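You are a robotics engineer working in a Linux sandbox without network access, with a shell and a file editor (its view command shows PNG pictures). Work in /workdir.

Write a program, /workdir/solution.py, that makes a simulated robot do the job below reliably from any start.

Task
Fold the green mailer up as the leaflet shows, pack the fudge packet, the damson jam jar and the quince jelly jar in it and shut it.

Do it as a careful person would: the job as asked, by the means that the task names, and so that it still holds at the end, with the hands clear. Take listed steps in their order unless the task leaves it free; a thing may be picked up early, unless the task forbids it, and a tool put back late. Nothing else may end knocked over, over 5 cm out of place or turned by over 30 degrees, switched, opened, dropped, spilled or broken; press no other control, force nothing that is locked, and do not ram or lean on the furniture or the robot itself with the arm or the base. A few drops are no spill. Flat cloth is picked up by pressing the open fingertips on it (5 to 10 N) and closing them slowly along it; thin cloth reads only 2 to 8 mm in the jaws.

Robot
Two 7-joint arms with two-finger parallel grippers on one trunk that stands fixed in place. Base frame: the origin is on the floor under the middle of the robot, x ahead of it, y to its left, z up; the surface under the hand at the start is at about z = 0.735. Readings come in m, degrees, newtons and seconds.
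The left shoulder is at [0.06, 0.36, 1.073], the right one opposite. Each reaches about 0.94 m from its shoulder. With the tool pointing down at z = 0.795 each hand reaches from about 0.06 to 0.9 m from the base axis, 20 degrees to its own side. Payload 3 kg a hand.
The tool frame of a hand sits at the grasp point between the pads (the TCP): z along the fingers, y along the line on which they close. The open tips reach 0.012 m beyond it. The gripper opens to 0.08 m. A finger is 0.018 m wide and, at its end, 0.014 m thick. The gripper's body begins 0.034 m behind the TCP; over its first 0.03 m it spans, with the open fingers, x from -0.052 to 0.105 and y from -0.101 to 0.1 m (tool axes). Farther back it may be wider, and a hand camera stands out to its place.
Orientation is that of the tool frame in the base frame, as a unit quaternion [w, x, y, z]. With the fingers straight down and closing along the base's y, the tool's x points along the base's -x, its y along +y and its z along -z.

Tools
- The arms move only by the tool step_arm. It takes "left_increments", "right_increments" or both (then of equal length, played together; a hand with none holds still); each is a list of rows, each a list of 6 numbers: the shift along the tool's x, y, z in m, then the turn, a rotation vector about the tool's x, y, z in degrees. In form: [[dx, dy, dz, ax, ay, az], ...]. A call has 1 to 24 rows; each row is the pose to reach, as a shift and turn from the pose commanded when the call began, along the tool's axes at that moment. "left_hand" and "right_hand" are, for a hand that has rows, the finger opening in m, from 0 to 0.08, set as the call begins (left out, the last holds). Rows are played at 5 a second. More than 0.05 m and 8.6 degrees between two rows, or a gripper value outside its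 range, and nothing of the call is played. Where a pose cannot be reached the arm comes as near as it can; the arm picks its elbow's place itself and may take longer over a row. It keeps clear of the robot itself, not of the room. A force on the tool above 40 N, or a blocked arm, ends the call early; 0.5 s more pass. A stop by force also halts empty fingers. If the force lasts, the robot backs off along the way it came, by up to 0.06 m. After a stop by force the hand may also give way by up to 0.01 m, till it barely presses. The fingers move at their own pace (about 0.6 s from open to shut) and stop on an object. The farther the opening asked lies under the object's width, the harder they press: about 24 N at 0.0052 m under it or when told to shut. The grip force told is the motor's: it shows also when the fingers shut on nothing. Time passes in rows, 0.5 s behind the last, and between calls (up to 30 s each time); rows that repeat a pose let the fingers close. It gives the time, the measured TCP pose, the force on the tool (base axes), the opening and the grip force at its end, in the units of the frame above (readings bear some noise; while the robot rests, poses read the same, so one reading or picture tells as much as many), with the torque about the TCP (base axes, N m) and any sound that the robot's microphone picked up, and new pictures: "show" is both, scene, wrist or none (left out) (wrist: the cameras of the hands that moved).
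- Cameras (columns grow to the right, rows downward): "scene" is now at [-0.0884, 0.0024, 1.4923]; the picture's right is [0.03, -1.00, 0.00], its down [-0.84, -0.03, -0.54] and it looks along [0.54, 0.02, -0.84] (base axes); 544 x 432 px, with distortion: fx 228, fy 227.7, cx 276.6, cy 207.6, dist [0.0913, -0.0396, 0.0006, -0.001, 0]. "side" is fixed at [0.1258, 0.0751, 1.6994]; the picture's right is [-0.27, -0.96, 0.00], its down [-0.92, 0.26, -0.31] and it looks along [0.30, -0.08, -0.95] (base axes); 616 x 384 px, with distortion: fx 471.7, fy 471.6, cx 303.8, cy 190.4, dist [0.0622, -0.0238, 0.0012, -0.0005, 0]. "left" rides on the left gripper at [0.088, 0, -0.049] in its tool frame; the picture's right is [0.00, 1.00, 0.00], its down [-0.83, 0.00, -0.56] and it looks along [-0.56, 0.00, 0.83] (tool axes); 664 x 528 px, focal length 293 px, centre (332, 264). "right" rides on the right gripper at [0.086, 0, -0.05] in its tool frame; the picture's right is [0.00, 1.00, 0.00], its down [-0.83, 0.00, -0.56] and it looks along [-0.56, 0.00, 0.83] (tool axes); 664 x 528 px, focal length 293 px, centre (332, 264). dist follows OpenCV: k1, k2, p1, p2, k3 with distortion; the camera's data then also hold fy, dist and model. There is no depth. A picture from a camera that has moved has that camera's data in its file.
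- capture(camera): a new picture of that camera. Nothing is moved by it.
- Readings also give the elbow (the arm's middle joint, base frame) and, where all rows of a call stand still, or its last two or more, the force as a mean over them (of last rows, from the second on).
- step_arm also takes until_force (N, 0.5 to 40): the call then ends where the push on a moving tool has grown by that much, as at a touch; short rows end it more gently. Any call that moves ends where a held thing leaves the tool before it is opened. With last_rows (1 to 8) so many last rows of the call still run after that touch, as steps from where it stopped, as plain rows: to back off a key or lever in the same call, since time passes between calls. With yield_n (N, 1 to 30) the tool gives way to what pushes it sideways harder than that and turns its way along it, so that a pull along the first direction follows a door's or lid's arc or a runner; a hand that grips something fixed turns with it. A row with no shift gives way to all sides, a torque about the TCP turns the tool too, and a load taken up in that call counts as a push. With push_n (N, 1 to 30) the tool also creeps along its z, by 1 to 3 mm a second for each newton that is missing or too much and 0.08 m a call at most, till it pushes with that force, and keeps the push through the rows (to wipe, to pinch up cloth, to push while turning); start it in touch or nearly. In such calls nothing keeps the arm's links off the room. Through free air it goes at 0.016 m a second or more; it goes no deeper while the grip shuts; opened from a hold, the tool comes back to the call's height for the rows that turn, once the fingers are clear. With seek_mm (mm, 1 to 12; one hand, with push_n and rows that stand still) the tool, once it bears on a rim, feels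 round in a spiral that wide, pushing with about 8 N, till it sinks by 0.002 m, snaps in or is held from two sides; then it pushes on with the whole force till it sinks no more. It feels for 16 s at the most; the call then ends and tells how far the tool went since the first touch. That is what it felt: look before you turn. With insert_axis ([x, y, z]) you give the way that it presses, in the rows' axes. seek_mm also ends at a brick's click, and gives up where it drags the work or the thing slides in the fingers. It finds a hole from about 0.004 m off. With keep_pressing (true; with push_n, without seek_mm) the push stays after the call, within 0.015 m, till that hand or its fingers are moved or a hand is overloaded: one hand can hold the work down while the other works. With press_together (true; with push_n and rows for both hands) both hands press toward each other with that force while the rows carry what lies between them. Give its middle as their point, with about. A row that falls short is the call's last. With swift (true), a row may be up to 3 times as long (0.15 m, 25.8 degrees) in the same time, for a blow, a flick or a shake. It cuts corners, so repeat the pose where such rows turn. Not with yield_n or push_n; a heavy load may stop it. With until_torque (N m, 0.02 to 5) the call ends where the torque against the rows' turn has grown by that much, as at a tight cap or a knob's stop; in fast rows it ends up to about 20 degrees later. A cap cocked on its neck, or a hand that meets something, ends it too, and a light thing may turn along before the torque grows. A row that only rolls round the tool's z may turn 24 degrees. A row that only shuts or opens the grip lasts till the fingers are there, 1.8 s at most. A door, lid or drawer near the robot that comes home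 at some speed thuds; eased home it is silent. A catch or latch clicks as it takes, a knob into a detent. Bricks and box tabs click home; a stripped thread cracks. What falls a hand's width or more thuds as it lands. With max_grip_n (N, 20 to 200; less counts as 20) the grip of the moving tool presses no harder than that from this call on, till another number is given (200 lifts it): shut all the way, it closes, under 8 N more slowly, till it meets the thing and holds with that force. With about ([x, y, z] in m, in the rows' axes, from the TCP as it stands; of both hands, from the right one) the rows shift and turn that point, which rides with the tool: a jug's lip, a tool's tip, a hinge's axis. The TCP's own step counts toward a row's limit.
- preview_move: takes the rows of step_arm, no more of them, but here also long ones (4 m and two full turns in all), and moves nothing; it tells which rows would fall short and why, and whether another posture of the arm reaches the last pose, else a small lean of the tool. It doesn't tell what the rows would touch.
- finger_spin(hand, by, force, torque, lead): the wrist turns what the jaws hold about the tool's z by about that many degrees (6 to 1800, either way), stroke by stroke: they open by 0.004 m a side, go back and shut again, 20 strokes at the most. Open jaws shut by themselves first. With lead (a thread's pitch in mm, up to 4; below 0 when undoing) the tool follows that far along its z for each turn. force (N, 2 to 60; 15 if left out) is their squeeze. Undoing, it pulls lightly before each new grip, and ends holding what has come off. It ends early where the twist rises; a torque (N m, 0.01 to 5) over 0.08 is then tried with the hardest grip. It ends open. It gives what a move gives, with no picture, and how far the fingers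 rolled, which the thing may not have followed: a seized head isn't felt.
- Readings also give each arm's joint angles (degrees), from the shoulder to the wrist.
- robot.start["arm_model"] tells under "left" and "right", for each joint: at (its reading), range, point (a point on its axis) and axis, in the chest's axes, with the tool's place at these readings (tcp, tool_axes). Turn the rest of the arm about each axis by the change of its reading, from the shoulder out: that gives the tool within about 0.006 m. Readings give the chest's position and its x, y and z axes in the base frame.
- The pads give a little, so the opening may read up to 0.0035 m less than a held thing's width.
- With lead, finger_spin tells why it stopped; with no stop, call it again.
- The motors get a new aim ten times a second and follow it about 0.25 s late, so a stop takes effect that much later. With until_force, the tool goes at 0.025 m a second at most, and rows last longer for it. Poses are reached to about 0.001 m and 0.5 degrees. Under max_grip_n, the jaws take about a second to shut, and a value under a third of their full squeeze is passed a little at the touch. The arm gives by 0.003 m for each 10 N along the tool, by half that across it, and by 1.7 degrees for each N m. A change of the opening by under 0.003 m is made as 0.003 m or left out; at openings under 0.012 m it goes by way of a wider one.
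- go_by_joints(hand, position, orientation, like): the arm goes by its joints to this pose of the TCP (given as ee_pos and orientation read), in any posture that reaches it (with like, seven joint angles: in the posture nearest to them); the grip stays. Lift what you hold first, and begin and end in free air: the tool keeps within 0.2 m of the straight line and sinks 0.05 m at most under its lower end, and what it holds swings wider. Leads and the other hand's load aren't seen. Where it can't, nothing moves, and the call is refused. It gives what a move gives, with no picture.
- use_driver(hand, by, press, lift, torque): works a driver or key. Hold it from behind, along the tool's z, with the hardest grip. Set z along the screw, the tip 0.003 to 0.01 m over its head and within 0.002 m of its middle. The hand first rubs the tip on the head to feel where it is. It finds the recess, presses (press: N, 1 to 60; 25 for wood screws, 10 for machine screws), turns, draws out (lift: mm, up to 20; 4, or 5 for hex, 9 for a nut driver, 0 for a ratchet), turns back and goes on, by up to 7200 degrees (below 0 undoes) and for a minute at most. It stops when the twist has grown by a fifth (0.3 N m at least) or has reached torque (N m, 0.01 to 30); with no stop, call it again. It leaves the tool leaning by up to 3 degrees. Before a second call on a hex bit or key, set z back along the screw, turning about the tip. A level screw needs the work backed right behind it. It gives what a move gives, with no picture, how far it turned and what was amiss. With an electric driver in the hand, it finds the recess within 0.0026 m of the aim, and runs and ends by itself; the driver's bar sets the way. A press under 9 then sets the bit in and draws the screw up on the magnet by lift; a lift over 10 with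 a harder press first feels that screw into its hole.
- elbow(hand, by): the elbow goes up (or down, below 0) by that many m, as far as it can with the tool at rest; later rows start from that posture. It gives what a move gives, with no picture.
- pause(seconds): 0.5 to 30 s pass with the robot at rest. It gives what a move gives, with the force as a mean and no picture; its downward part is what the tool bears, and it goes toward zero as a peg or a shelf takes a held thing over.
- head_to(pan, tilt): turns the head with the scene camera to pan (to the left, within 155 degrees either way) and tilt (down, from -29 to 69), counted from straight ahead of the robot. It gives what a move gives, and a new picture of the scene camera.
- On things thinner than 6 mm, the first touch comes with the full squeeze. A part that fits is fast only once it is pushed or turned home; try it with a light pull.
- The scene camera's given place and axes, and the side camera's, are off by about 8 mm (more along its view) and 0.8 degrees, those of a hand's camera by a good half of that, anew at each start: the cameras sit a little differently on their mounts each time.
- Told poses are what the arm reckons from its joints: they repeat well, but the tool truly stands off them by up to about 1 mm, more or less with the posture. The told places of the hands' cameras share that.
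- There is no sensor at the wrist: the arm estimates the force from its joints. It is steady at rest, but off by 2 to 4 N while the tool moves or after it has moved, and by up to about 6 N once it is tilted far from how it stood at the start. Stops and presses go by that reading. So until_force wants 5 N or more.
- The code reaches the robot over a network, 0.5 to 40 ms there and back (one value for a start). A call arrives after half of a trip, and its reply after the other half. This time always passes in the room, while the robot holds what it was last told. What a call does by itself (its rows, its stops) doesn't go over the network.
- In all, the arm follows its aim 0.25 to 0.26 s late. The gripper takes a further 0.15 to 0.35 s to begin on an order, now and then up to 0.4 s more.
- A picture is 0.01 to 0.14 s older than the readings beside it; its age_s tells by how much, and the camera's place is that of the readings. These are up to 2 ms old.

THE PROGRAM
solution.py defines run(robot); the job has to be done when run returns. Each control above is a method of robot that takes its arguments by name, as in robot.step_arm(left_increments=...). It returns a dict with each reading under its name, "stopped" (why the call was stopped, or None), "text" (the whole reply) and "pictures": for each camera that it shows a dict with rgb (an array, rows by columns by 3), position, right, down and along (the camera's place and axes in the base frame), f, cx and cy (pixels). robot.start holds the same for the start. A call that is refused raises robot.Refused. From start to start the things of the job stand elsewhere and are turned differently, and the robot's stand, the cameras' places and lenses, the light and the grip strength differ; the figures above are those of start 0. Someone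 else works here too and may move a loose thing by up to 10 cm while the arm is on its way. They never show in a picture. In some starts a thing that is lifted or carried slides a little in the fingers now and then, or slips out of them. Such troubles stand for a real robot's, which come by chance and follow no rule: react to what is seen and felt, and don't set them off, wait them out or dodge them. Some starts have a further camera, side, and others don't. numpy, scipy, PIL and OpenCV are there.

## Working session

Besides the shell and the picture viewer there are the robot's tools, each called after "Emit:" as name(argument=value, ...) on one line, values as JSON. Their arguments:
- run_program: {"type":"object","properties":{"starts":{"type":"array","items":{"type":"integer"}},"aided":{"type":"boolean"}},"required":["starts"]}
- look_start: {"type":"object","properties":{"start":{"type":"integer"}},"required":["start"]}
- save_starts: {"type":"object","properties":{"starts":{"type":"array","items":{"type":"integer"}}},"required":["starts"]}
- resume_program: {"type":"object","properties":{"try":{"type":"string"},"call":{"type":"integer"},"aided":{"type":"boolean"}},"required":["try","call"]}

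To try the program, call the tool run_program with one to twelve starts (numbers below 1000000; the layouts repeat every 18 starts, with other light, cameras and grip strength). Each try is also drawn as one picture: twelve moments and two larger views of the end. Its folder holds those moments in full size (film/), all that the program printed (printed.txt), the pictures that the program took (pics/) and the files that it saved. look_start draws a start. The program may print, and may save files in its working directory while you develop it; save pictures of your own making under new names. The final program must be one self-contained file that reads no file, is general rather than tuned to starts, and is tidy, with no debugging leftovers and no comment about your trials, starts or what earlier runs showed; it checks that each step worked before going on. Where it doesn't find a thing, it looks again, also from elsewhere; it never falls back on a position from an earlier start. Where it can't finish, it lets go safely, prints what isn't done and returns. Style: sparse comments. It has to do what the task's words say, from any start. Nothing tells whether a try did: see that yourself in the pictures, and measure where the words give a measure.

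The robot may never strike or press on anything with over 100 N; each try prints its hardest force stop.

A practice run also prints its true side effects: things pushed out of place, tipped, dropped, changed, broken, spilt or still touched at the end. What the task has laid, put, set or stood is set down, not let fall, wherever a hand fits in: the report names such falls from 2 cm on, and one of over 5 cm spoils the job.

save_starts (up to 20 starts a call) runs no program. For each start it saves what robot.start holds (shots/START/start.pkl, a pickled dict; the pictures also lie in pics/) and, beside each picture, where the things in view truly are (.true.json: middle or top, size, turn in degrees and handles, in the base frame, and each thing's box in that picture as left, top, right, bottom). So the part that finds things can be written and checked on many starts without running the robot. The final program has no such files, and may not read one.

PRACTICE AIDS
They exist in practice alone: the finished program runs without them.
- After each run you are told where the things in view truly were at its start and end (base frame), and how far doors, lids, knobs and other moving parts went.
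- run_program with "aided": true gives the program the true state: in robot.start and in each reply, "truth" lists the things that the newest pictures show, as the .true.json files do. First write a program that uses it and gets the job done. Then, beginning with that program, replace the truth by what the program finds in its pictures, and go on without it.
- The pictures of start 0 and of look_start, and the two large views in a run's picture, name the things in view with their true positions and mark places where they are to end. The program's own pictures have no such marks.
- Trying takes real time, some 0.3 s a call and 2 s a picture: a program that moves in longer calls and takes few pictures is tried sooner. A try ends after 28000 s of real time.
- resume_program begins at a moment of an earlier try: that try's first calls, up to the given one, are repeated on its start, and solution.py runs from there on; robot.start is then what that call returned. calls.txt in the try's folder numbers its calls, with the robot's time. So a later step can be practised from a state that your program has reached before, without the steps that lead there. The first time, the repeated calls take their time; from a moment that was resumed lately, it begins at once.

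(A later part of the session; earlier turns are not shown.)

View /tmp/leaf.png

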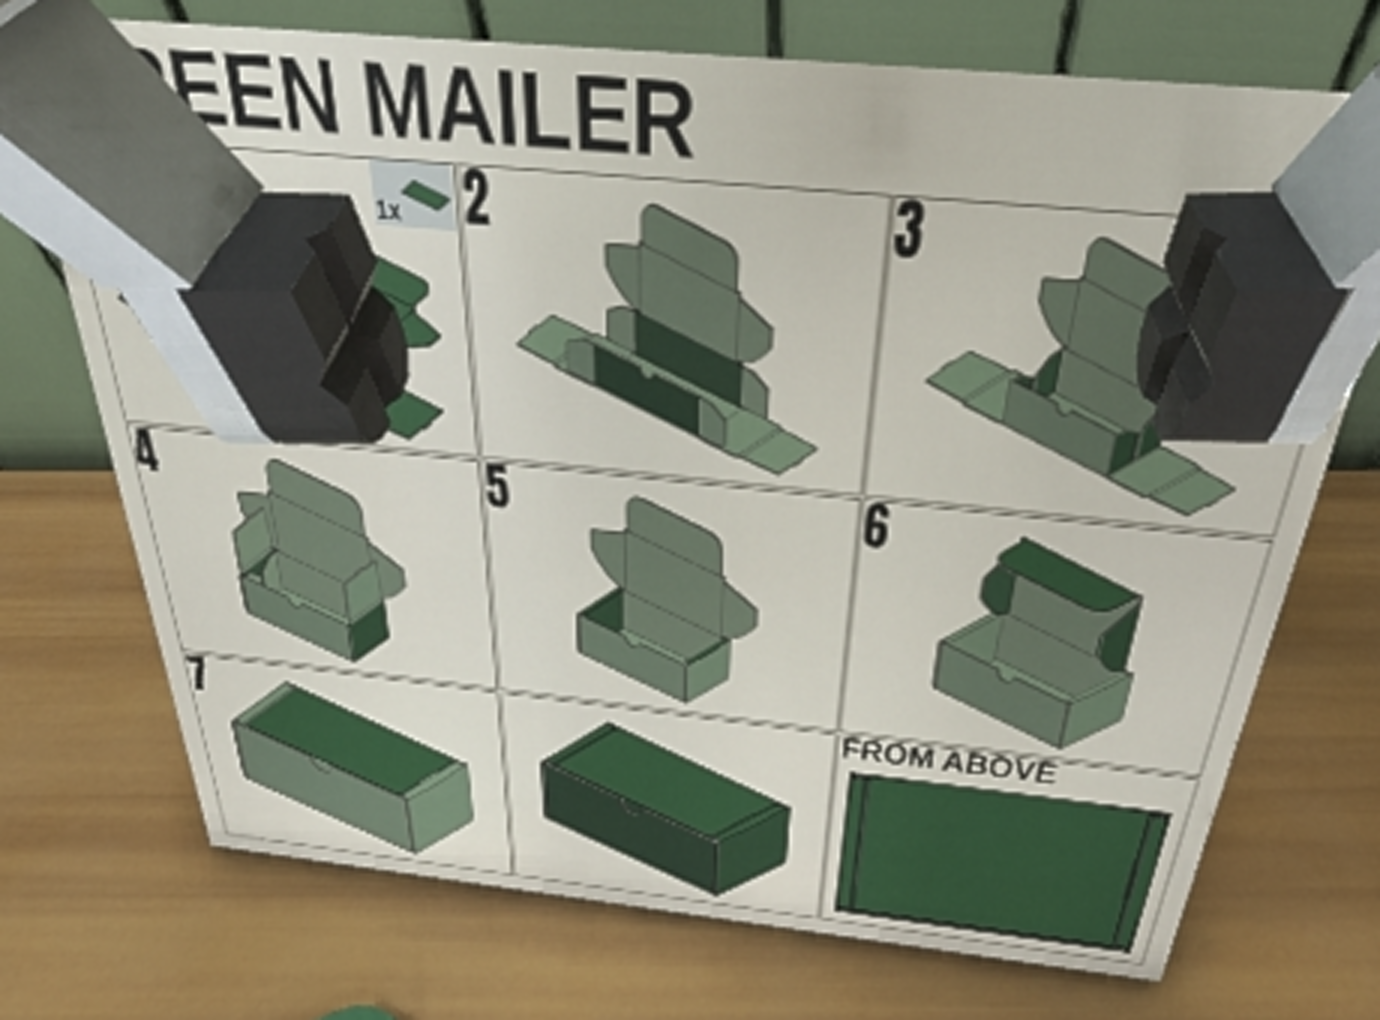

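Emit:
run_program(starts=[36,37,38,39,40,41,42,44,47,50])

```text
start 36: the program ran to its end; ended at 958 s after 533 calls; force stops 1, the hardest at 47 N; side effects: none; picture: runs/158_start36/film.png
truly, at the start (base frame, m): green mailer middle [0.356, -0.044, 0.736], turned -61.0 degrees; fudge packet middle [0.535, -0.258, 0.744], turned -79.0 degrees; green mailer inside top [0.359, -0.042, 0.738], turned -61.0 degrees; damson jam jar middle [0.29, 0.311, 0.755], turned 96.0 degrees; quince jelly jar middle [0.527, 0.223, 0.755], turned 25.0 degrees; leaflet middle [0.75, -0.107, 0.868], turned -99.0 degrees; green mailer tuck flap middle [0.561, 0.071, 0.736], turned to -0.0 degrees (shut 90.0, open 0.0); green mailer left lid wing middle [0.445, 0.123, 0.736], turned to 0.0 degrees (shut 90.0, open 0.0); green mailer right inner wall middle [0.449, -0.211, 0.736], turned to -0.0 degrees (shut 90.0, open 0.0); green mailer right wall top middle [0.433, -0.181, 0.736], turned to -0.0 degrees (shut 90.0, open 0.0); green mailer lid middle [0.495, 0.034, 0.736], turned to -0.0 degrees (shut 90.0, open 0.0); green mailer right back ear middle [0.478, -0.1, 0.736], turned to 0.0 degrees (shut 90.0, open 0.0); green mailer right lid wing middle [0.545, -0.056, 0.736], turned to 0.0 degrees (shut 90.0, open 0.0); green mailer right outer wall middle [0.416, -0.151, 0.736], turned to -0.0 degrees (shut 90.0, open 0.0); green mailer left back ear middle [0.372, 0.09, 0.736], turned to 0.0 degrees (shut 90.0, open 0.0); green mailer back wall middle [0.426, -0.004, 0.736], turned to -0.0 degrees (shut 90.0, open 0.0)
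truly, at the end (base frame, m): green mailer middle [0.477, 0.007, 0.736], turned 85.0 degrees; fudge packet middle [0.471, -0.034, 0.747], turned -2.0 degrees; green mailer inside top [0.473, 0.007, 0.738], turned 85.0 degrees; damson jam jar middle [0.504, 0.039, 0.758], turned 47.0 degrees; quince jelly jar middle [0.46, 0.009, 0.758], turned 22.0 degrees; green mailer left lid wing middle [0.469, -0.073, 0.823], turned to 88.1 degrees (shut 90.0, open 0.0); green mailer right lid wing middle [0.482, 0.087, 0.823], turned to 89.4 degrees (shut 90.0, open 0.0); green mailer left wall top middle [0.47, -0.08, 0.8], turned to 88.7 degrees (shut 90.0, open 0.0); green mailer right wall top middle [0.484, 0.094, 0.799], turned to 92.9 degrees (shut 90.0, open 0.0); green mailer left outer wall middle [0.469, -0.084, 0.768], turned to 89.6 degrees (shut 90.0, open 0.0); green mailer left front ear middle [0.498, -0.083, 0.767], turned to 89.4 degrees (shut 90.0, open 0.0); green mailer left inner wall middle [0.47, -0.077, 0.769], turned to 90.6 degrees (shut 90.0, open 0.0); green mailer right outer wall middle [0.484, 0.098, 0.768], turned to 89.6 degrees (shut 90.0, open 0.0); green mailer left back ear middle [0.443, -0.078, 0.766], turned to 89.4 degrees (shut 90.0, open 0.0); green mailer right back ear middle [0.457, 0.096, 0.766], turned to 89.4 degrees (shut 90.0, open 0.0); green mailer right inner wall middle [0.483, 0.091, 0.769], turned to 86.4 degrees (shut 90.0, open 0.0)
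truly, parts that move: green mailer tuck flap turns from 90 (shut) to 0 (open) degrees: -0 at the start, -0.5 to 132 on the way, 74.2 at the end; green mailer left lid wing turns from 90 (shut) to 0 (open) degrees: 0 at the start, -0.3 to 152.6 on the way, 88.1 at the end; green mailer right inner wall turns from 90 (shut) to 0 (open) degrees: -0 at the start, -0 to 111.1 on the way, 86.4 at the end; green mailer right wall top turns from 90 (shut) to 0 (open) degrees: -0 at the start, -0.2 to 99.1 on the way, 92.9 at the end; green mailer lid turns from 90 (shut) to 0 (open) degrees: -0 at the start, -1.6 to 67 on the way, 36.2 at the end; green mailer right back ear turns from 90 (shut) to 0 (open) degrees: 0 at the start, 0 to 132.6 on the way, 89.4 at the end; green mailer right lid wing turns from 90 (shut) to 0 (open) degrees: 0 at the start, 0 to 172 on the way, 89.4 at the end; green mailer right outer wall turns from 90 (shut) to 0 (open) degrees: -0 at the start, -0 to 111.8 on the way, 89.6 at the end
Stopped: the lid does not stay down. Not done: shut the lid

start 37: the program ran to its end; ended at 915 s after 484 calls; force stops 1, the hardest at 40 N; side effects: none; picture: runs/158_start37/film.png
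truly, at the start (base frame, m): green mailer middle [0.423, 0.028, 0.736], turned -27.0 degrees; fudge packet middle [0.382, -0.292, 0.744], turned 75.0 degrees; green mailer inside top [0.425, 0.032, 0.738], turned -27.0 degrees; damson jam jar middle [0.384, 0.289, 0.755], turned 81.0 degrees; quince jelly jar middle [0.621, 0.231, 0.755], turned 76.0 degrees; green mailer right inner wall middle [0.594, -0.058, 0.736], turned to -0.0 degrees (shut 90.0, open 0.0); green mailer right wall top middle [0.564, -0.043, 0.736], turned to -0.0 degrees (shut 90.0, open 0.0); green mailer right front ear middle [0.485, -0.091, 0.736], turned to -0.0 degrees (shut 90.0, open 0.0); green mailer left lid wing middle [0.404, 0.216, 0.737], turned to -0.0 degrees (shut 90.0, open 0.0); green mailer right outer wall middle [0.533, -0.027, 0.736], turned to -0.0 degrees (shut 90.0, open 0.0); green mailer tuck flap middle [0.529, 0.238, 0.737], turned to -0.0 degrees (shut 90.0, open 0.0); green mailer lid middle [0.495, 0.17, 0.737], turned to 0.0 degrees (shut 90.0, open 0.0); green mailer left back ear middle [0.362, 0.148, 0.737], turned to 0.0 degrees (shut 90.0, open 0.0); green mailer right back ear middle [0.556, 0.05, 0.736], turned to -0.0 degrees (shut 90.0, open 0.0); green mailer back wall middle [0.46, 0.1, 0.737], turned to -0.0 degrees (shut 90.0, open 0.0); green mailer front wall middle [0.387, -0.043, 0.736], turned to 0.0 degrees (shut 90.0, open 0.0)
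truly, at the end (base frame, m): green mailer middle [0.457, 0.011, 0.736], turned 90.0 degrees; fudge packet middle [0.452, -0.031, 0.747], turned 1.0 degrees; green mailer inside top [0.453, 0.011, 0.738], turned 90.0 degrees; damson jam jar middle [0.476, 0.044, 0.758], turned 34.0 degrees; quince jelly jar middle [0.438, 0.011, 0.758], turned 76.0 degrees; green mailer right wall top middle [0.458, 0.099, 0.799], turned to 90.6 degrees (shut 90.0, open 0.0); green mailer left wall top middle [0.456, -0.076, 0.8], turned to 89.8 degrees (shut 90.0, open 0.0); green mailer right outer wall middle [0.458, 0.102, 0.768], turned to 89.6 degrees (shut 90.0, open 0.0); green mailer left outer wall middle [0.456, -0.08, 0.768], turned to 89.6 degrees (shut 90.0, open 0.0); green mailer right lid wing middle [0.456, 0.091, 0.774], turned to 89.1 degrees (shut 90.0, open 0.0); green mailer right front ear middle [0.486, 0.099, 0.767], turned to 89.5 degrees (shut 90.0, open 0.0); green mailer right inner wall middle [0.458, 0.095, 0.769], turned to 88.7 degrees (shut 90.0, open 0.0); green mailer left front ear middle [0.484, -0.076, 0.767], turned to 89.4 degrees (shut 90.0, open 0.0); green mailer left lid wing middle [0.455, -0.068, 0.774], turned to 89.0 degrees (shut 90.0, open 0.0); green mailer left inner wall middle [0.456, -0.072, 0.769], turned to 89.5 degrees (shut 90.0, open 0.0); green mailer right back ear middle [0.431, 0.099, 0.766], turned to 89.4 degrees (shut 90.0, open 0.0)
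truly, parts that move: green mailer right inner wall turns from 90 (shut) to 0 (open) degrees: -0 at the start, -0 to 112.2 on the way, 88.7 at the end; green mailer right wall top turns from 90 (shut) to 0 (open) degrees: -0 at the start, -0 to 99.1 on the way, 90.6 at the end; green mailer right front ear turns from 90 (shut) to 0 (open) degrees: -0 at the start, -0 to 156.2 on the way, 89.5 at the end; green mailer left lid wing turns from 90 (shut) to 0 (open) degrees: -0 at the start, -1.1 to 147.6 on the way, 89 at the end; green mailer right outer wall turns from 90 (shut) to 0 (open) degrees: -0 at the start, -0 to 112.9 on the way, 89.6 at the end; green mailer tuck flap turns from 90 (shut) to 0 (open) degrees: -0 at the start, -2.5 to 119.2 on the way, 88.1 at the end; green mailer lid turns from 90 (shut) to 0 (open) degrees: 0 at the start, -0.1 to 91.5 on the way, 91.5 at the end; green mailer left back ear turns from 90 (shut) to 0 (open) degrees: 0 at the start, 0 to 134.5 on the way, 89.4 at the end
The mailer is folded, packed and shut.

start 38: the program ran to its end; ended at 897 s after 497 calls; force stops 2, the hardest at 48 N; side effects: none; picture: runs/158_start38/film.png
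truly, at the start (base frame, m): green mailer middle [0.464, -0.002, 0.736], turned -85.0 degrees; fudge packet middle [0.624, -0.192, 0.744], turned -12.0 degrees; green mailer inside top [0.468, -0.002, 0.738], turned -85.0 degrees; damson jam jar middle [0.586, 0.19, 0.755], turned -38.0 degrees; quince jelly jar middle [0.36, 0.197, 0.755], turned 64.0 degrees; green mailer left inner wall middle [0.448, 0.188, 0.736], turned to -0.0 degrees (shut 90.0, open 0.0); green mailer left wall top middle [0.451, 0.155, 0.736], turned to -0.0 degrees (shut 90.0, open 0.0); green mailer left back ear middle [0.534, 0.113, 0.736], turned to 0.0 degrees (shut 90.0, open 0.0); green mailer left outer wall middle [0.454, 0.12, 0.736], turned to -0.0 degrees (shut 90.0, open 0.0); green mailer right back ear middle [0.553, -0.104, 0.736], turned to 0.0 degrees (shut 90.0, open 0.0); green mailer right wall top middle [0.478, -0.159, 0.736], turned to -0.0 degrees (shut 90.0, open 0.0); green mailer left lid wing middle [0.614, 0.114, 0.736], turned to 0.0 degrees (shut 90.0, open 0.0); green mailer right outer wall middle [0.475, -0.124, 0.736], turned to -0.0 degrees (shut 90.0, open 0.0); green mailer right inner wall middle [0.481, -0.193, 0.736], turned to -0.0 degrees (shut 90.0, open 0.0); green mailer right lid wing middle [0.632, -0.09, 0.736], turned to 0.0 degrees (shut 90.0, open 0.0); green mailer left front ear middle [0.376, 0.099, 0.736], turned to -0.0 degrees (shut 90.0, open 0.0)
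truly, at the end (base frame, m): green mailer middle [0.477, 0.007, 0.736], turned 85.0 degrees; fudge packet middle [0.474, -0.035, 0.747], turned -3.0 degrees; green mailer inside top [0.473, 0.008, 0.738], turned 85.0 degrees; damson jam jar middle [0.464, 0.008, 0.758], turned -46.0 degrees; quince jelly jar middle [0.502, 0.037, 0.758], turned 13.0 degrees; green mailer left lid wing middle [0.457, -0.071, 0.838], turned to 89.3 degrees (shut 90.0, open 0.0); green mailer right lid wing middle [0.472, 0.089, 0.838], turned to 86.3 degrees (shut 90.0, open 0.0); green mailer left wall top middle [0.469, -0.08, 0.799], turned to 91.1 degrees (shut 90.0, open 0.0); green mailer right wall top middle [0.485, 0.095, 0.799], turned to 93.7 degrees (shut 90.0, open 0.0); green mailer left outer wall middle [0.469, -0.083, 0.768], turned to 89.6 degrees (shut 90.0, open 0.0); green mailer left front ear middle [0.497, -0.082, 0.767], turned to 89.4 degrees (shut 90.0, open 0.0); green mailer right outer wall middle [0.486, 0.098, 0.768], turned to 89.6 degrees (shut 90.0, open 0.0); green mailer left inner wall middle [0.47, -0.076, 0.769], turned to 88.3 degrees (shut 90.0, open 0.0); green mailer right back ear middle [0.458, 0.097, 0.766], turned to 89.4 degrees (shut 90.0, open 0.0); green mailer left back ear middle [0.442, -0.077, 0.766], turned to 89.4 degrees (shut 90.0, open 0.0); green mailer right inner wall middle [0.485, 0.091, 0.768], turned to 85.7 degrees (shut 90.0, open 0.0)
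truly, parts that move: green mailer left inner wall turns from 90 (shut) to 0 (open) degrees: -0 at the start, -0 to 114.5 on the way, 88.3 at the end; green mailer left wall top turns from 90 (shut) to 0 (open) degrees: -0 at the start, -0.2 to 91.2 on the way, 91.1 at the end; green mailer left back ear turns from 90 (shut) to 0 (open) degrees: 0 at the start, 0 to 134.5 on the way, 89.4 at the end; green mailer left outer wall turns from 90 (shut) to 0 (open) degrees: -0 at the start, -0.3 to 112.9 on the way, 89.6 at the end; green mailer right back ear turns from 90 (shut) to 0 (open) degrees: 0 at the start, 0 to 132.5 on the way, 89.4 at the end; green mailer right wall top turns from 90 (shut) to 0 (open) degrees: -0 at the start, -0 to 99.3 on the way, 93.7 at the end; green mailer left lid wing turns from 90 (shut) to 0 (open) degrees: 0 at the start, -0.2 to 149.7 on the way, 89.3 at the end; green mailer right outer wall turns from 90 (shut) to 0 (open) degrees: -0 at the start, -0 to 111.8 on the way, 89.6 at the end
Stopped: the arm met something. Not done: shut the lid

start 39: the program ran to its end; ended at 992 s after 532 calls; force stops 0; side effects: none; picture: runs/158_start39/film.png
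truly, at the start (base frame, m): green mailer middle [0.577, 0.192, 0.736], turned -150.0 degrees; fudge packet middle [0.508, -0.2, 0.744], turned -143.0 degrees; green mailer inside top [0.579, 0.188, 0.738], turned -150.0 degrees; damson jam jar middle [0.594, 0.442, 0.755], turned 93.0 degrees; quince jelly jar middle [0.45, 0.423, 0.755], turned 147.0 degrees; green mailer right lid wing middle [0.569, 0.003, 0.736], turned to 0.0 degrees (shut 90.0, open 0.0); green mailer right back ear middle [0.523, 0.069, 0.736], turned to 0.0 degrees (shut 90.0, open 0.0); green mailer right inner wall middle [0.412, 0.095, 0.736], turned to -0.0 degrees (shut 90.0, open 0.0); green mailer right wall top middle [0.441, 0.112, 0.736], turned to -0.0 degrees (shut 90.0, open 0.0); green mailer right outer wall middle [0.471, 0.13, 0.736], turned to -0.0 degrees (shut 90.0, open 0.0); green mailer lid middle [0.657, 0.054, 0.736], turned to -0.0 degrees (shut 90.0, open 0.0); green mailer back wall middle [0.618, 0.122, 0.736], turned to -0.0 degrees (shut 90.0, open 0.0); green mailer tuck flap middle [0.695, -0.011, 0.736], turned to -0.0 degrees (shut 90.0, open 0.0); green mailer left front ear middle [0.631, 0.315, 0.736], turned to -0.0 degrees (shut 90.0, open 0.0); green mailer front wall middle [0.536, 0.261, 0.736], turned to 0.0 degrees (shut 90.0, open 0.0); green mailer right front ear middle [0.443, 0.205, 0.736], turned to -0.0 degrees (shut 90.0, open 0.0)
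truly, at the end (base frame, m): green mailer middle [0.465, 0.01, 0.736], turned 82.0 degrees; green mailer inside top [0.461, 0.011, 0.738], turned 82.0 degrees; damson jam jar middle [0.451, 0.012, 0.758], turned 40.0 degrees; quince jelly jar middle [0.487, 0.038, 0.758], turned 116.0 degrees; green mailer right wall top middle [0.478, 0.097, 0.8], turned to 90.2 degrees (shut 90.0, open 0.0); green mailer left wall top middle [0.452, -0.077, 0.8], turned to 89.5 degrees (shut 90.0, open 0.0); green mailer right outer wall middle [0.478, 0.1, 0.768], turned to 89.6 degrees (shut 90.0, open 0.0); green mailer left outer wall middle [0.452, -0.08, 0.768], turned to 89.6 degrees (shut 90.0, open 0.0); green mailer left front ear middle [0.48, -0.081, 0.767], turned to 89.4 degrees (shut 90.0, open 0.0); green mailer right back ear middle [0.451, 0.101, 0.766], turned to 89.4 degrees (shut 90.0, open 0.0); green mailer right lid wing middle [0.475, 0.089, 0.774], turned to 89.1 degrees (shut 90.0, open 0.0); green mailer right inner wall middle [0.477, 0.093, 0.769], turned to 89.2 degrees (shut 90.0, open 0.0); green mailer left lid wing middle [0.452, -0.069, 0.774], turned to 89.0 degrees (shut 90.0, open 0.0); green mailer left inner wall middle [0.453, -0.073, 0.769], turned to 89.9 degrees (shut 90.0, open 0.0); green mailer right front ear middle [0.506, 0.093, 0.767], turned to 89.8 degrees (shut 90.0, open 0.0); green mailer left back ear middle [0.426, -0.072, 0.766], turned to 89.4 degrees (shut 90.0, open 0.0)
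truly, parts that move: green mailer right lid wing turns from 90 (shut) to 0 (open) degrees: 0 at the start, 0 to 172 on the way, 89.1 at the end; green mailer right back ear turns from 90 (shut) to 0 (open) degrees: 0 at the start, 0 to 134.3 on the way, 89.4 at the end; green mailer right inner wall turns from 90 (shut) to 0 (open) degrees: -0 at the start, -0 to 111.2 on the way, 89.2 at the end; green mailer right wall top turns from 90 (shut) to 0 (open) degrees: -0 at the start, -0 to 99 on the way, 90.2 at the end; green mailer right outer wall turns from 90 (shut) to 0 (open) degrees: -0 at the start, -0 to 113.2 on the way, 89.6 at the end; green mailer lid turns from 90 (shut) to 0 (open) degrees: -0 at the start, -1.6 to 91.5 on the way, 91.5 at the end; green mailer back wall turns from 90 (shut) to 0 (open) degrees: -0 at the start, -0 to 114.9 on the way, 91.2 at the end; green mailer tuck flap turns from 90 (shut) to 0 (open) degrees: -0 at the start, -0.8 to 114.7 on the way, 88.1 at the end
The mailer is folded, packed and shut.

start 40: the program ran to its end; ended at 923 s after 489 calls; force stops 0; side effects: none; picture: runs/158_start40/film.png
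truly, at the start (base frame, m): green mailer middle [0.458, 0.042, 0.736], turned 40.0 degrees; fudge packet middle [0.344, -0.242, 0.744], turned 117.0 degrees; green mailer inside top [0.455, 0.046, 0.738], turned 40.0 degrees; damson jam jar middle [0.414, 0.286, 0.755], turned -87.0 degrees; quince jelly jar middle [0.563, 0.285, 0.755], turned -8.0 degrees; green mailer right lid wing middle [0.435, 0.23, 0.736], turned to 0.0 degrees (shut 90.0, open 0.0); green mailer right back ear middle [0.491, 0.173, 0.736], turned to 0.0 degrees (shut 90.0, open 0.0); green mailer tuck flap middle [0.308, 0.223, 0.736], turned to -0.0 degrees (shut 90.0, open 0.0); green mailer lid middle [0.356, 0.165, 0.736], turned to -0.0 degrees (shut 90.0, open 0.0); green mailer right inner wall middle [0.605, 0.164, 0.736], turned to -0.0 degrees (shut 90.0, open 0.0); green mailer right wall top middle [0.579, 0.143, 0.736], turned to -0.0 degrees (shut 90.0, open 0.0); green mailer right outer wall middle [0.552, 0.121, 0.736], turned to -0.0 degrees (shut 90.0, open 0.0); green mailer front wall middle [0.509, -0.019, 0.736], turned to 0.0 degrees (shut 90.0, open 0.0); green mailer back wall middle [0.406, 0.105, 0.736], turned to -0.0 degrees (shut 90.0, open 0.0); green mailer left front ear middle [0.424, -0.088, 0.736], turned to -0.0 degrees (shut 90.0, open 0.0); green mailer right front ear middle [0.592, 0.051, 0.736], turned to -0.0 degrees (shut 90.0, open 0.0)
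truly, at the end (base frame, m): green mailer middle [0.465, 0.011, 0.736], turned 83.0 degrees; fudge packet middle [0.459, -0.028, 0.747], turned 177.0 degrees; green mailer inside top [0.461, 0.012, 0.738], turned 83.0 degrees; damson jam jar middle [0.488, 0.041, 0.758], turned -134.0 degrees; quince jelly jar middle [0.448, 0.014, 0.758], turned -16.0 degrees; green mailer right wall top middle [0.476, 0.098, 0.799], turned to 93.8 degrees (shut 90.0, open 0.0); green mailer left wall top middle [0.454, -0.076, 0.8], turned to 90.1 degrees (shut 90.0, open 0.0); green mailer right outer wall middle [0.476, 0.102, 0.768], turned to 89.6 degrees (shut 90.0, open 0.0); green mailer right back ear middle [0.449, 0.102, 0.766], turned to 89.4 degrees (shut 90.0, open 0.0); green mailer left outer wall middle [0.454, -0.079, 0.768], turned to 89.6 degrees (shut 90.0, open 0.0); green mailer right lid wing middle [0.473, 0.091, 0.774], turned to 89.7 degrees (shut 90.0, open 0.0); green mailer left front ear middle [0.482, -0.079, 0.767], turned to 89.4 degrees (shut 90.0, open 0.0); green mailer right inner wall middle [0.475, 0.095, 0.768], turned to 85.5 degrees (shut 90.0, open 0.0); green mailer left lid wing middle [0.453, -0.068, 0.774], turned to 89.0 degrees (shut 90.0, open 0.0); green mailer left inner wall middle [0.455, -0.072, 0.769], turned to 89.2 degrees (shut 90.0, open 0.0); green mailer right front ear middle [0.503, 0.095, 0.767], turned to 89.4 degrees (shut 90.0, open 0.0)
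truly, parts that move: green mailer right lid wing turns from 90 (shut) to 0 (open) degrees: 0 at the start, 0 to 172 on the way, 89.7 at the end; green mailer right back ear turns from 90 (shut) to 0 (open) degrees: 0 at the start, 0 to 133.5 on the way, 89.4 at the end; green mailer tuck flap turns from 90 (shut) to 0 (open) degrees: -0 at the start, -0.7 to 119.6 on the way, 88.1 at the end; green mailer lid turns from 90 (shut) to 0 (open) degrees: -0 at the start, -1.5 to 91.5 on the way, 91.5 at the end; green mailer right inner wall turns from 90 (shut) to 0 (open) degrees: -0 at the start, -0 to 111.7 on the way, 85.5 at the end; green mailer right wall top turns from 90 (shut) to 0 (open) degrees: -0 at the start, -0.2 to 99.2 on the way, 93.8 at the end; green mailer right outer wall turns from 90 (shut) to 0 (open) degrees: -0 at the start, -0 to 112 on the way, 89.6 at the end; green mailer front wall turns from 90 (shut) to 0 (open) degrees: 0 at the start, -13.9 to 105.2 on the way, 89.2 at the end
The mailer is folded, packed and shut.

start 41: the program ran to its end; ended at 509 s after 248 calls; force stops 0; side effects: none; picture: runs/158_start41/film.png
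truly, at the start (base frame, m): green mailer middle [0.445, 0.077, 0.736], turned 137.0 degrees; fudge packet middle [0.32, -0.264, 0.744], turned 107.0 degrees; green mailer inside top [0.443, 0.074, 0.738], turned 137.0 degrees; damson jam jar middle [0.309, 0.464, 0.755], turned 128.0 degrees; quince jelly jar middle [0.446, 0.378, 0.755], turned -121.0 degrees; green mailer left back ear middle [0.471, -0.055, 0.736], turned to 0.0 degrees (shut 90.0, open 0.0); green mailer left outer wall middle [0.535, -0.007, 0.736], turned to -0.0 degrees (shut 90.0, open 0.0); green mailer left wall top middle [0.56, -0.031, 0.736], turned to -0.0 degrees (shut 90.0, open 0.0); green mailer left lid wing middle [0.411, -0.109, 0.736], turned to 0.0 degrees (shut 90.0, open 0.0); green mailer left inner wall middle [0.585, -0.054, 0.736], turned to -0.0 degrees (shut 90.0, open 0.0); green mailer back wall middle [0.39, 0.018, 0.736], turned to -0.0 degrees (shut 90.0, open 0.0); green mailer left front ear middle [0.579, 0.06, 0.736], turned to -0.0 degrees (shut 90.0, open 0.0); green mailer lid middle [0.336, -0.039, 0.736], turned to -0.0 degrees (shut 90.0, open 0.0); green mailer front wall middle [0.5, 0.136, 0.736], turned to 0.0 degrees (shut 90.0, open 0.0); green mailer right front ear middle [0.42, 0.209, 0.736], turned to -0.0 degrees (shut 90.0, open 0.0); green mailer tuck flap middle [0.285, -0.094, 0.736], turned to -0.0 degrees (shut 90.0, open 0.0)
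truly, at the end (base frame, m): green mailer middle [0.404, 0.141, 0.78], turned 100.0 degrees; fudge packet middle [0.56, -0.319, 0.744], turned -180.0 degrees; green mailer inside top [0.401, 0.14, 0.777], turned 100.0 degrees; damson jam jar middle [0.309, 0.464, 0.755], turned 128.0 degrees; quince jelly jar middle [0.46, 0.48, 0.755], turned -122.0 degrees; green mailer right front ear middle [0.382, 0.227, 0.843], turned to 86.3 degrees (shut 90.0, open 0.0); green mailer front wall middle [0.417, 0.143, 0.852], turned to 49.8 degrees (shut 90.0, open 0.0); green mailer right outer wall middle [0.362, 0.242, 0.793], turned to 59.3 degrees (shut 90.0, open 0.0); green mailer right wall top middle [0.333, 0.255, 0.807], turned to 0.2 degrees (shut 90.0, open 0.0); green mailer right inner wall middle [0.305, 0.267, 0.822], turned to 0.9 degrees (shut 90.0, open 0.0); green mailer right back ear middle [0.335, 0.222, 0.758], turned to 77.9 degrees (shut 90.0, open 0.0); green mailer left front ear middle [0.417, 0.043, 0.844], turned to 59.1 degrees (shut 90.0, open 0.0); green mailer left inner wall middle [0.434, -0.048, 0.782], turned to 1.2 degrees (shut 90.0, open 0.0); green mailer back wall middle [0.349, 0.131, 0.737], turned to 60.6 degrees (shut 90.0, open 0.0); green mailer left wall top middle [0.43, -0.015, 0.78], turned to 1.4 degrees (shut 90.0, open 0.0); green mailer left outer wall middle [0.425, 0.02, 0.78], turned to 1.2 degrees (shut 90.0, open 0.0)
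truly, parts that move: green mailer left back ear turns from 90 (shut) to 0 (open) degrees: 0 at the start, 0 to 124.3 on the way, 61.4 at the end; green mailer left outer wall turns from 90 (shut) to 0 (open) degrees: -0 at the start, -0.1 to 3.7 on the way, 1.2 at the end; green mailer left wall top turns from 90 (shut) to 0 (open) degrees: -0 at the start, -0 to 1.5 on the way, 1.4 at the end; green mailer left lid wing turns from 90 (shut) to 0 (open) degrees: 0 at the start, 0 to 0.3 on the way, 0.3 at the end; green mailer left inner wall turns from 90 (shut) to 0 (open) degrees: -0 at the start, -0 to 1.2 on the way, 1.2 at the end; green mailer back wall turns from 90 (shut) to 0 (open) degrees: -0 at the start, -0 to 115.4 on the way, 60.6 at the end; green mailer left front ear turns from 90 (shut) to 0 (open) degrees: -0 at the start, -0 to 120.4 on the way, 59.1 at the end; green mailer lid turns from 90 (shut) to 0 (open) degrees: -0 at the start, -0 to 2.1 on the way, -0 at the end
Stopped: the mailer does not look as it should. Not done: fold the ears and side walls; lock the side walls; pack the fudge and the jars; shut the lid

start 42: the program ran to its end; ended at 936 s after 498 calls; force stops 0; side effects: none; picture: runs/158_start42/film.png
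truly, at the start (base frame, m): green mailer middle [0.438, 0.028, 0.736], turned -96.0 degrees; fudge packet middle [0.539, -0.376, 0.744], turned 52.0 degrees; green mailer inside top [0.442, 0.028, 0.738], turned -96.0 degrees; damson jam jar middle [0.504, 0.373, 0.755], turned 26.0 degrees; quince jelly jar middle [0.562, 0.22, 0.755], turned -138.0 degrees; green mailer left inner wall middle [0.457, 0.218, 0.736], turned to -0.0 degrees (shut 90.0, open 0.0); green mailer left wall top middle [0.453, 0.185, 0.736], turned to -0.0 degrees (shut 90.0, open 0.0); green mailer left outer wall middle [0.45, 0.15, 0.736], turned to -0.0 degrees (shut 90.0, open 0.0); green mailer left back ear middle [0.527, 0.129, 0.736], turned to 0.0 degrees (shut 90.0, open 0.0); green mailer left front ear middle [0.37, 0.144, 0.736], turned to -0.0 degrees (shut 90.0, open 0.0); green mailer right lid wing middle [0.587, -0.089, 0.736], turned to 0.0 degrees (shut 90.0, open 0.0); green mailer left lid wing middle [0.606, 0.115, 0.736], turned to 0.0 degrees (shut 90.0, open 0.0); leaflet middle [0.855, -0.052, 0.868], turned -74.0 degrees; green mailer right back ear middle [0.506, -0.088, 0.736], turned to 0.0 degrees (shut 90.0, open 0.0); green mailer back wall middle [0.519, 0.02, 0.736], turned to -0.0 degrees (shut 90.0, open 0.0); green mailer right inner wall middle [0.42, -0.162, 0.736], turned to -0.0 degrees (shut 90.0, open 0.0)
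truly, at the end (base frame, m): green mailer middle [0.471, 0.01, 0.736], turned 83.0 degrees; fudge packet middle [0.468, -0.032, 0.747], turned -1.0 degrees; green mailer inside top [0.467, 0.01, 0.738], turned 83.0 degrees; quince jelly jar middle [0.453, 0.011, 0.758], turned -151.0 degrees; green mailer right wall top middle [0.482, 0.097, 0.799], turned to 90.6 degrees (shut 90.0, open 0.0); green mailer left wall top middle [0.461, -0.077, 0.8], turned to 88.8 degrees (shut 90.0, open 0.0); green mailer right outer wall middle [0.482, 0.1, 0.768], turned to 89.6 degrees (shut 90.0, open 0.0); green mailer left outer wall middle [0.46, -0.08, 0.768], turned to 89.6 degrees (shut 90.0, open 0.0); green mailer right back ear middle [0.455, 0.1, 0.766], turned to 89.4 degrees (shut 90.0, open 0.0); green mailer left front ear middle [0.489, -0.08, 0.767], turned to 89.4 degrees (shut 90.0, open 0.0); green mailer right lid wing middle [0.479, 0.089, 0.774], turned to 89.1 degrees (shut 90.0, open 0.0); green mailer left lid wing middle [0.46, -0.069, 0.774], turned to 89.4 degrees (shut 90.0, open 0.0); green mailer right inner wall middle [0.482, 0.093, 0.769], turned to 88.7 degrees (shut 90.0, open 0.0); green mailer left inner wall middle [0.461, -0.073, 0.769], turned to 90.6 degrees (shut 90.0, open 0.0); green mailer right front ear middle [0.51, 0.093, 0.767], turned to 89.4 degrees (shut 90.0, open 0.0); green mailer left back ear middle [0.434, -0.074, 0.766], turned to 89.4 degrees (shut 90.0, open 0.0)
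truly, parts that move: green mailer left inner wall turns from 90 (shut) to 0 (open) degrees: -0 at the start, -0 to 118.9 on the way, 90.6 at the end; green mailer left wall top turns from 90 (shut) to 0 (open) degrees: -0 at the start, -0.1 to 89.7 on the way, 88.8 at the end; green mailer left outer wall turns from 90 (shut) to 0 (open) degrees: -0 at the start, -0.1 to 112.1 on the way, 89.6 at the end; green mailer left back ear turns from 90 (shut) to 0 (open) degrees: 0 at the start, 0 to 134.4 on the way, 89.4 at the end; green mailer left front ear turns from 90 (shut) to 0 (open) degrees: -0 at the start, -0 to 155.7 on the way, 89.4 at the end; green mailer right lid wing turns from 90 (shut) to 0 (open) degrees: 0 at the start, 0 to 172 on the way, 89.1 at the end; green mailer left lid wing turns from 90 (shut) to 0 (open) degrees: 0 at the start, -0.7 to 151.5 on the way, 89.4 at the end; green mailer right back ear turns from 90 (shut) to 0 (open) degrees: 0 at the start, 0 to 133.1 on the way, 89.4 at the end
The mailer is folded, packed and shut.

start 44: the program ran to its end; ended at 1021 s after 549 calls; force stops 0; side effects: none; picture: runs/158_start44/film.png
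truly, at the start (base frame, m): green mailer middle [0.502, 0.127, 0.736], turned 132.0 degrees; fudge packet middle [0.625, -0.184, 0.744], turned -25.0 degrees; green mailer inside top [0.499, 0.124, 0.738], turned 132.0 degrees; damson jam jar middle [0.442, 0.38, 0.755], turned 124.0 degrees; quince jelly jar middle [0.629, 0.329, 0.755], turned 92.0 degrees; green mailer left inner wall middle [0.629, -0.016, 0.736], turned to -0.0 degrees (shut 90.0, open 0.0); green mailer left wall top middle [0.606, 0.009, 0.736], turned to -0.0 degrees (shut 90.0, open 0.0); green mailer left back ear middle [0.515, -0.007, 0.736], turned to 0.0 degrees (shut 90.0, open 0.0); green mailer left outer wall middle [0.583, 0.035, 0.736], turned to -0.0 degrees (shut 90.0, open 0.0); green mailer left lid wing middle [0.451, -0.055, 0.736], turned to 0.0 degrees (shut 90.0, open 0.0); green mailer left front ear middle [0.633, 0.098, 0.736], turned to -0.0 degrees (shut 90.0, open 0.0); leaflet middle [0.908, -0.037, 0.868], turned -88.0 degrees; green mailer back wall middle [0.442, 0.074, 0.736], turned to -0.0 degrees (shut 90.0, open 0.0); green mailer lid middle [0.383, 0.021, 0.736], turned to -0.0 degrees (shut 90.0, open 0.0); green mailer right front ear middle [0.489, 0.261, 0.736], turned to -0.0 degrees (shut 90.0, open 0.0); green mailer front wall middle [0.562, 0.18, 0.736], turned to 0.0 degrees (shut 90.0, open 0.0)
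truly, at the end (base frame, m): green mailer middle [0.465, 0.007, 0.736], turned 85.0 degrees; fudge packet middle [0.46, -0.034, 0.747], turned -2.0 degrees; green mailer inside top [0.461, 0.007, 0.738], turned 85.0 degrees; damson jam jar middle [0.486, 0.039, 0.758], turned 73.0 degrees; quince jelly jar middle [0.443, 0.009, 0.758], turned 91.0 degrees; green mailer left wall top middle [0.458, -0.081, 0.8], turned to 89.2 degrees (shut 90.0, open 0.0); green mailer right wall top middle [0.472, 0.094, 0.799], turned to 93.7 degrees (shut 90.0, open 0.0); green mailer left outer wall middle [0.458, -0.084, 0.768], turned to 89.6 degrees (shut 90.0, open 0.0); green mailer left front ear middle [0.486, -0.083, 0.767], turned to 89.4 degrees (shut 90.0, open 0.0); green mailer left lid wing middle [0.457, -0.073, 0.774], turned to 89.0 degrees (shut 90.0, open 0.0); green mailer right outer wall middle [0.472, 0.097, 0.768], turned to 89.6 degrees (shut 90.0, open 0.0); green mailer left inner wall middle [0.459, -0.077, 0.769], turned to 90.2 degrees (shut 90.0, open 0.0); green mailer right lid wing middle [0.47, 0.086, 0.774], turned to 89.0 degrees (shut 90.0, open 0.0); green mailer right back ear middle [0.445, 0.096, 0.766], turned to 89.4 degrees (shut 90.0, open 0.0); green mailer left back ear middle [0.431, -0.078, 0.766], turned to 89.4 degrees (shut 90.0, open 0.0); green mailer right inner wall middle [0.472, 0.09, 0.768], turned to 85.6 degrees (shut 90.0, open 0.0)
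truly, parts that move: green mailer left inner wall turns from 90 (shut) to 0 (open) degrees: -0 at the start, -0 to 119.1 on the way, 90.2 at the end; green mailer left wall top turns from 90 (shut) to 0 (open) degrees: -0 at the start, -0.3 to 89.9 on the way, 89.2 at the end; green mailer left back ear turns from 90 (shut) to 0 (open) degrees: 0 at the start, 0 to 139.4 on the way, 89.4 at the end; green mailer left outer wall turns from 90 (shut) to 0 (open) degrees: -0 at the start, -0.4 to 112.9 on the way, 89.6 at the end; green mailer left lid wing turns from 90 (shut) to 0 (open) degrees: 0 at the start, -0.4 to 149.1 on the way, 89 at the end; green mailer left front ear turns from 90 (shut) to 0 (open) degrees: -0 at the start, -0 to 157.1 on the way, 89.4 at the end; green mailer back wall turns from 90 (shut) to 0 (open) degrees: -0 at the start, -0 to 116 on the way, 91.2 at the end; green mailer lid turns from 90 (shut) to 0 (open) degrees: -0 at the start, -1.6 to 91.5 on the way, 91.5 at the end
The mailer is folded, packed and shut.

start 47: the program ran to its end; ended at 938 s after 501 calls; force stops 0; side effects: none; picture: runs/158_start47/film.png
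truly, at the start (base frame, m): green mailer middle [0.423, 0.112, 0.736], turned -99.0 degrees; fudge packet middle [0.506, -0.324, 0.744], turned -52.0 degrees; green mailer inside top [0.427, 0.111, 0.738], turned -99.0 degrees; damson jam jar middle [0.315, 0.379, 0.755], turned 64.0 degrees; quince jelly jar middle [0.512, 0.354, 0.755], turned 160.0 degrees; green mailer right back ear middle [0.484, -0.008, 0.736], turned to 0.0 degrees (shut 90.0, open 0.0); green mailer right lid wing middle [0.564, -0.014, 0.736], turned to 0.0 degrees (shut 90.0, open 0.0); green mailer left inner wall middle [0.453, 0.301, 0.736], turned to -0.0 degrees (shut 90.0, open 0.0); green mailer right outer wall middle [0.403, -0.009, 0.736], turned to -0.0 degrees (shut 90.0, open 0.0); green mailer left wall top middle [0.448, 0.267, 0.736], turned to -0.0 degrees (shut 90.0, open 0.0); green mailer right wall top middle [0.398, -0.043, 0.736], turned to -0.0 degrees (shut 90.0, open 0.0); green mailer back wall middle [0.502, 0.099, 0.736], turned to -0.0 degrees (shut 90.0, open 0.0); green mailer right inner wall middle [0.393, -0.077, 0.736], turned to -0.0 degrees (shut 90.0, open 0.0); green mailer lid middle [0.58, 0.087, 0.736], turned to -0.0 degrees (shut 90.0, open 0.0); green mailer left outer wall middle [0.442, 0.233, 0.736], turned to -0.0 degrees (shut 90.0, open 0.0); green mailer tuck flap middle [0.654, 0.075, 0.736], turned to -0.0 degrees (shut 90.0, open 0.0)
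truly, at the end (base frame, m): green mailer middle [0.451, 0.007, 0.736], turned 85.0 degrees; fudge packet middle [0.449, -0.034, 0.747], turned 2.0 degrees; green mailer inside top [0.447, 0.007, 0.738], turned 85.0 degrees; damson jam jar middle [0.473, 0.038, 0.758], turned 9.0 degrees; quince jelly jar middle [0.437, 0.009, 0.758], turned 161.0 degrees; green mailer left wall top middle [0.444, -0.08, 0.8], turned to 90.0 degrees (shut 90.0, open 0.0); green mailer right wall top middle [0.458, 0.094, 0.799], turned to 93.8 degrees (shut 90.0, open 0.0); green mailer left outer wall middle [0.443, -0.084, 0.768], turned to 89.6 degrees (shut 90.0, open 0.0); green mailer left front ear middle [0.472, -0.083, 0.767], turned to 89.4 degrees (shut 90.0, open 0.0); green mailer right outer wall middle [0.458, 0.098, 0.768], turned to 89.6 degrees (shut 90.0, open 0.0); green mailer left lid wing middle [0.443, -0.072, 0.774], turned to 89.8 degrees (shut 90.0, open 0.0); green mailer left inner wall middle [0.444, -0.077, 0.769], turned to 89.4 degrees (shut 90.0, open 0.0); green mailer right lid wing middle [0.456, 0.087, 0.774], turned to 89.2 degrees (shut 90.0, open 0.0); green mailer right inner wall middle [0.458, 0.091, 0.768], turned to 85.5 degrees (shut 90.0, open 0.0); green mailer right back ear middle [0.431, 0.097, 0.766], turned to 89.4 degrees (shut 90.0, open 0.0); green mailer right front ear middle [0.486, 0.092, 0.767], turned to 89.4 degrees (shut 90.0, open 0.0)
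truly, parts that move: green mailer right back ear turns from 90 (shut) to 0 (open) degrees: 0 at the start, 0 to 133.3 on the way, 89.4 at the end; green mailer right lid wing turns from 90 (shut) to 0 (open) degrees: 0 at the start, 0 to 172 on the way, 89.2 at the end; green mailer left inner wall turns from 90 (shut) to 0 (open) degrees: -0 at the start, -0.1 to 115.2 on the way, 89.4 at the end; green mailer right outer wall turns from 90 (shut) to 0 (open) degrees: -0 at the start, -0 to 112 on the way, 89.6 at the end; green mailer left wall top turns from 90 (shut) to 0 (open) degrees: -0 at the start, -0.2 to 90.2 on the way, 90 at the end; green mailer right wall top turns from 90 (shut) to 0 (open) degrees: -0 at the start, -0.1 to 98.9 on the way, 93.8 at the end; green mailer back wall turns from 90 (shut) to 0 (open) degrees: -0 at the start, -0 to 115.2 on the way, 91.2 at the end; green mailer right inner wall turns from 90 (shut) to 0 (open) degrees: -0 at the start, -0 to 111.7 on the way, 85.5 at the end
The mailer is folded, packed and shut.

start 50: the program ran to its end; ended at 956 s after 507 calls; force stops 1, the hardest at 40 N; side effects: none; picture: runs/158_start50/film.png
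truly, at the start (base frame, m): green mailer middle [0.446, 0.063, 0.736], turned 109.0 degrees; fudge packet middle [0.436, -0.173, 0.744], turned 37.0 degrees; green mailer inside top [0.443, 0.061, 0.738], turned 109.0 degrees; damson jam jar middle [0.301, 0.231, 0.755], turned 134.0 degrees; quince jelly jar middle [0.355, 0.364, 0.755], turned 63.0 degrees; green mailer left wall top middle [0.498, -0.086, 0.736], turned to -0.0 degrees (shut 90.0, open 0.0); green mailer left outer wall middle [0.487, -0.053, 0.736], turned to -0.0 degrees (shut 90.0, open 0.0); green mailer left inner wall middle [0.509, -0.118, 0.736], turned to -0.0 degrees (shut 90.0, open 0.0); green mailer left back ear middle [0.408, -0.066, 0.736], turned to 0.0 degrees (shut 90.0, open 0.0); green mailer left front ear middle [0.557, -0.014, 0.736], turned to -0.0 degrees (shut 90.0, open 0.0); green mailer left lid wing middle [0.33, -0.086, 0.736], turned to 0.0 degrees (shut 90.0, open 0.0); green mailer back wall middle [0.37, 0.036, 0.736], turned to -0.0 degrees (shut 90.0, open 0.0); green mailer front wall middle [0.522, 0.089, 0.736], turned to 0.0 degrees (shut 90.0, open 0.0); green mailer lid middle [0.296, 0.01, 0.736], turned to -0.0 degrees (shut 90.0, open 0.0); green mailer right front ear middle [0.485, 0.191, 0.736], turned to -0.0 degrees (shut 90.0, open 0.0); green mailer right inner wall middle [0.384, 0.243, 0.736], turned to -0.0 degrees (shut 90.0, open 0.0)
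truly, at the end (base frame, m): green mailer middle [0.466, 0.008, 0.736], turned 86.0 degrees; fudge packet middle [0.464, -0.034, 0.747], turned 1.0 degrees; green mailer inside top [0.462, 0.008, 0.738], turned 86.0 degrees; damson jam jar middle [0.451, 0.009, 0.758], turned 129.0 degrees; quince jelly jar middle [0.489, 0.038, 0.758], turned 12.0 degrees; green mailer left wall top middle [0.459, -0.08, 0.8], turned to 88.3 degrees (shut 90.0, open 0.0); green mailer right wall top middle [0.473, 0.095, 0.799], turned to 94.8 degrees (shut 90.0, open 0.0); green mailer left outer wall middle [0.459, -0.083, 0.768], turned to 89.6 degrees (shut 90.0, open 0.0); green mailer left front ear middle [0.487, -0.082, 0.767], turned to 89.4 degrees (shut 90.0, open 0.0); green mailer right outer wall middle [0.473, 0.099, 0.768], turned to 89.6 degrees (shut 90.0, open 0.0); green mailer left lid wing middle [0.458, -0.072, 0.774], turned to 89.1 degrees (shut 90.0, open 0.0); green mailer left inner wall middle [0.46, -0.076, 0.769], turned to 91.0 degrees (shut 90.0, open 0.0); green mailer right lid wing middle [0.47, 0.088, 0.774], turned to 88.2 degrees (shut 90.0, open 0.0); green mailer right back ear middle [0.446, 0.097, 0.766], turned to 89.4 degrees (shut 90.0, open 0.0); green mailer right inner wall middle [0.472, 0.092, 0.768], turned to 85.3 degrees (shut 90.0, open 0.0); green mailer left back ear middle [0.432, -0.077, 0.766], turned to 89.4 degrees (shut 90.0, open 0.0)
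truly, parts that move: green mailer left wall top turns from 90 (shut) to 0 (open) degrees: -0 at the start, -0 to 89.6 on the way, 88.3 at the end; green mailer left outer wall turns from 90 (shut) to 0 (open) degrees: -0 at the start, -0 to 112 on the way, 89.6 at the end; green mailer left inner wall turns from 90 (shut) to 0 (open) degrees: -0 at the start, -0 to 119.3 on the way, 91 at the end; green mailer left back ear turns from 90 (shut) to 0 (open) degrees: 0 at the start, 0 to 134.2 on the way, 89.4 at the end; green mailer left front ear turns from 90 (shut) to 0 (open) degrees: -0 at the start, -0 to 155.6 on the way, 89.4 at the end; green mailer left lid wing turns from 90 (shut) to 0 (open) degrees: 0 at the start, -0.6 to 148.4 on the way, 89.1 at the end; green mailer back wall turns from 90 (shut) to 0 (open) degrees: -0 at the start, -0 to 115.1 on the way, 91.2 at the end; green mailer front wall turns from 90 (shut) to 0 (open) degrees: 0 at the start, -13.6 to 104.5 on the way, 89.2 at the end
The mailer is folded, packed and shut.
```

```bash
cd /workdir; ls -d runs/* | tail -10
```

```text
runs/158_start36
runs/158_start37
runs/158_start38
runs/158_start39
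runs/158_start40
runs/158_start41
runs/158_start42
runs/158_start44
runs/158_start47
runs/158_start50
```

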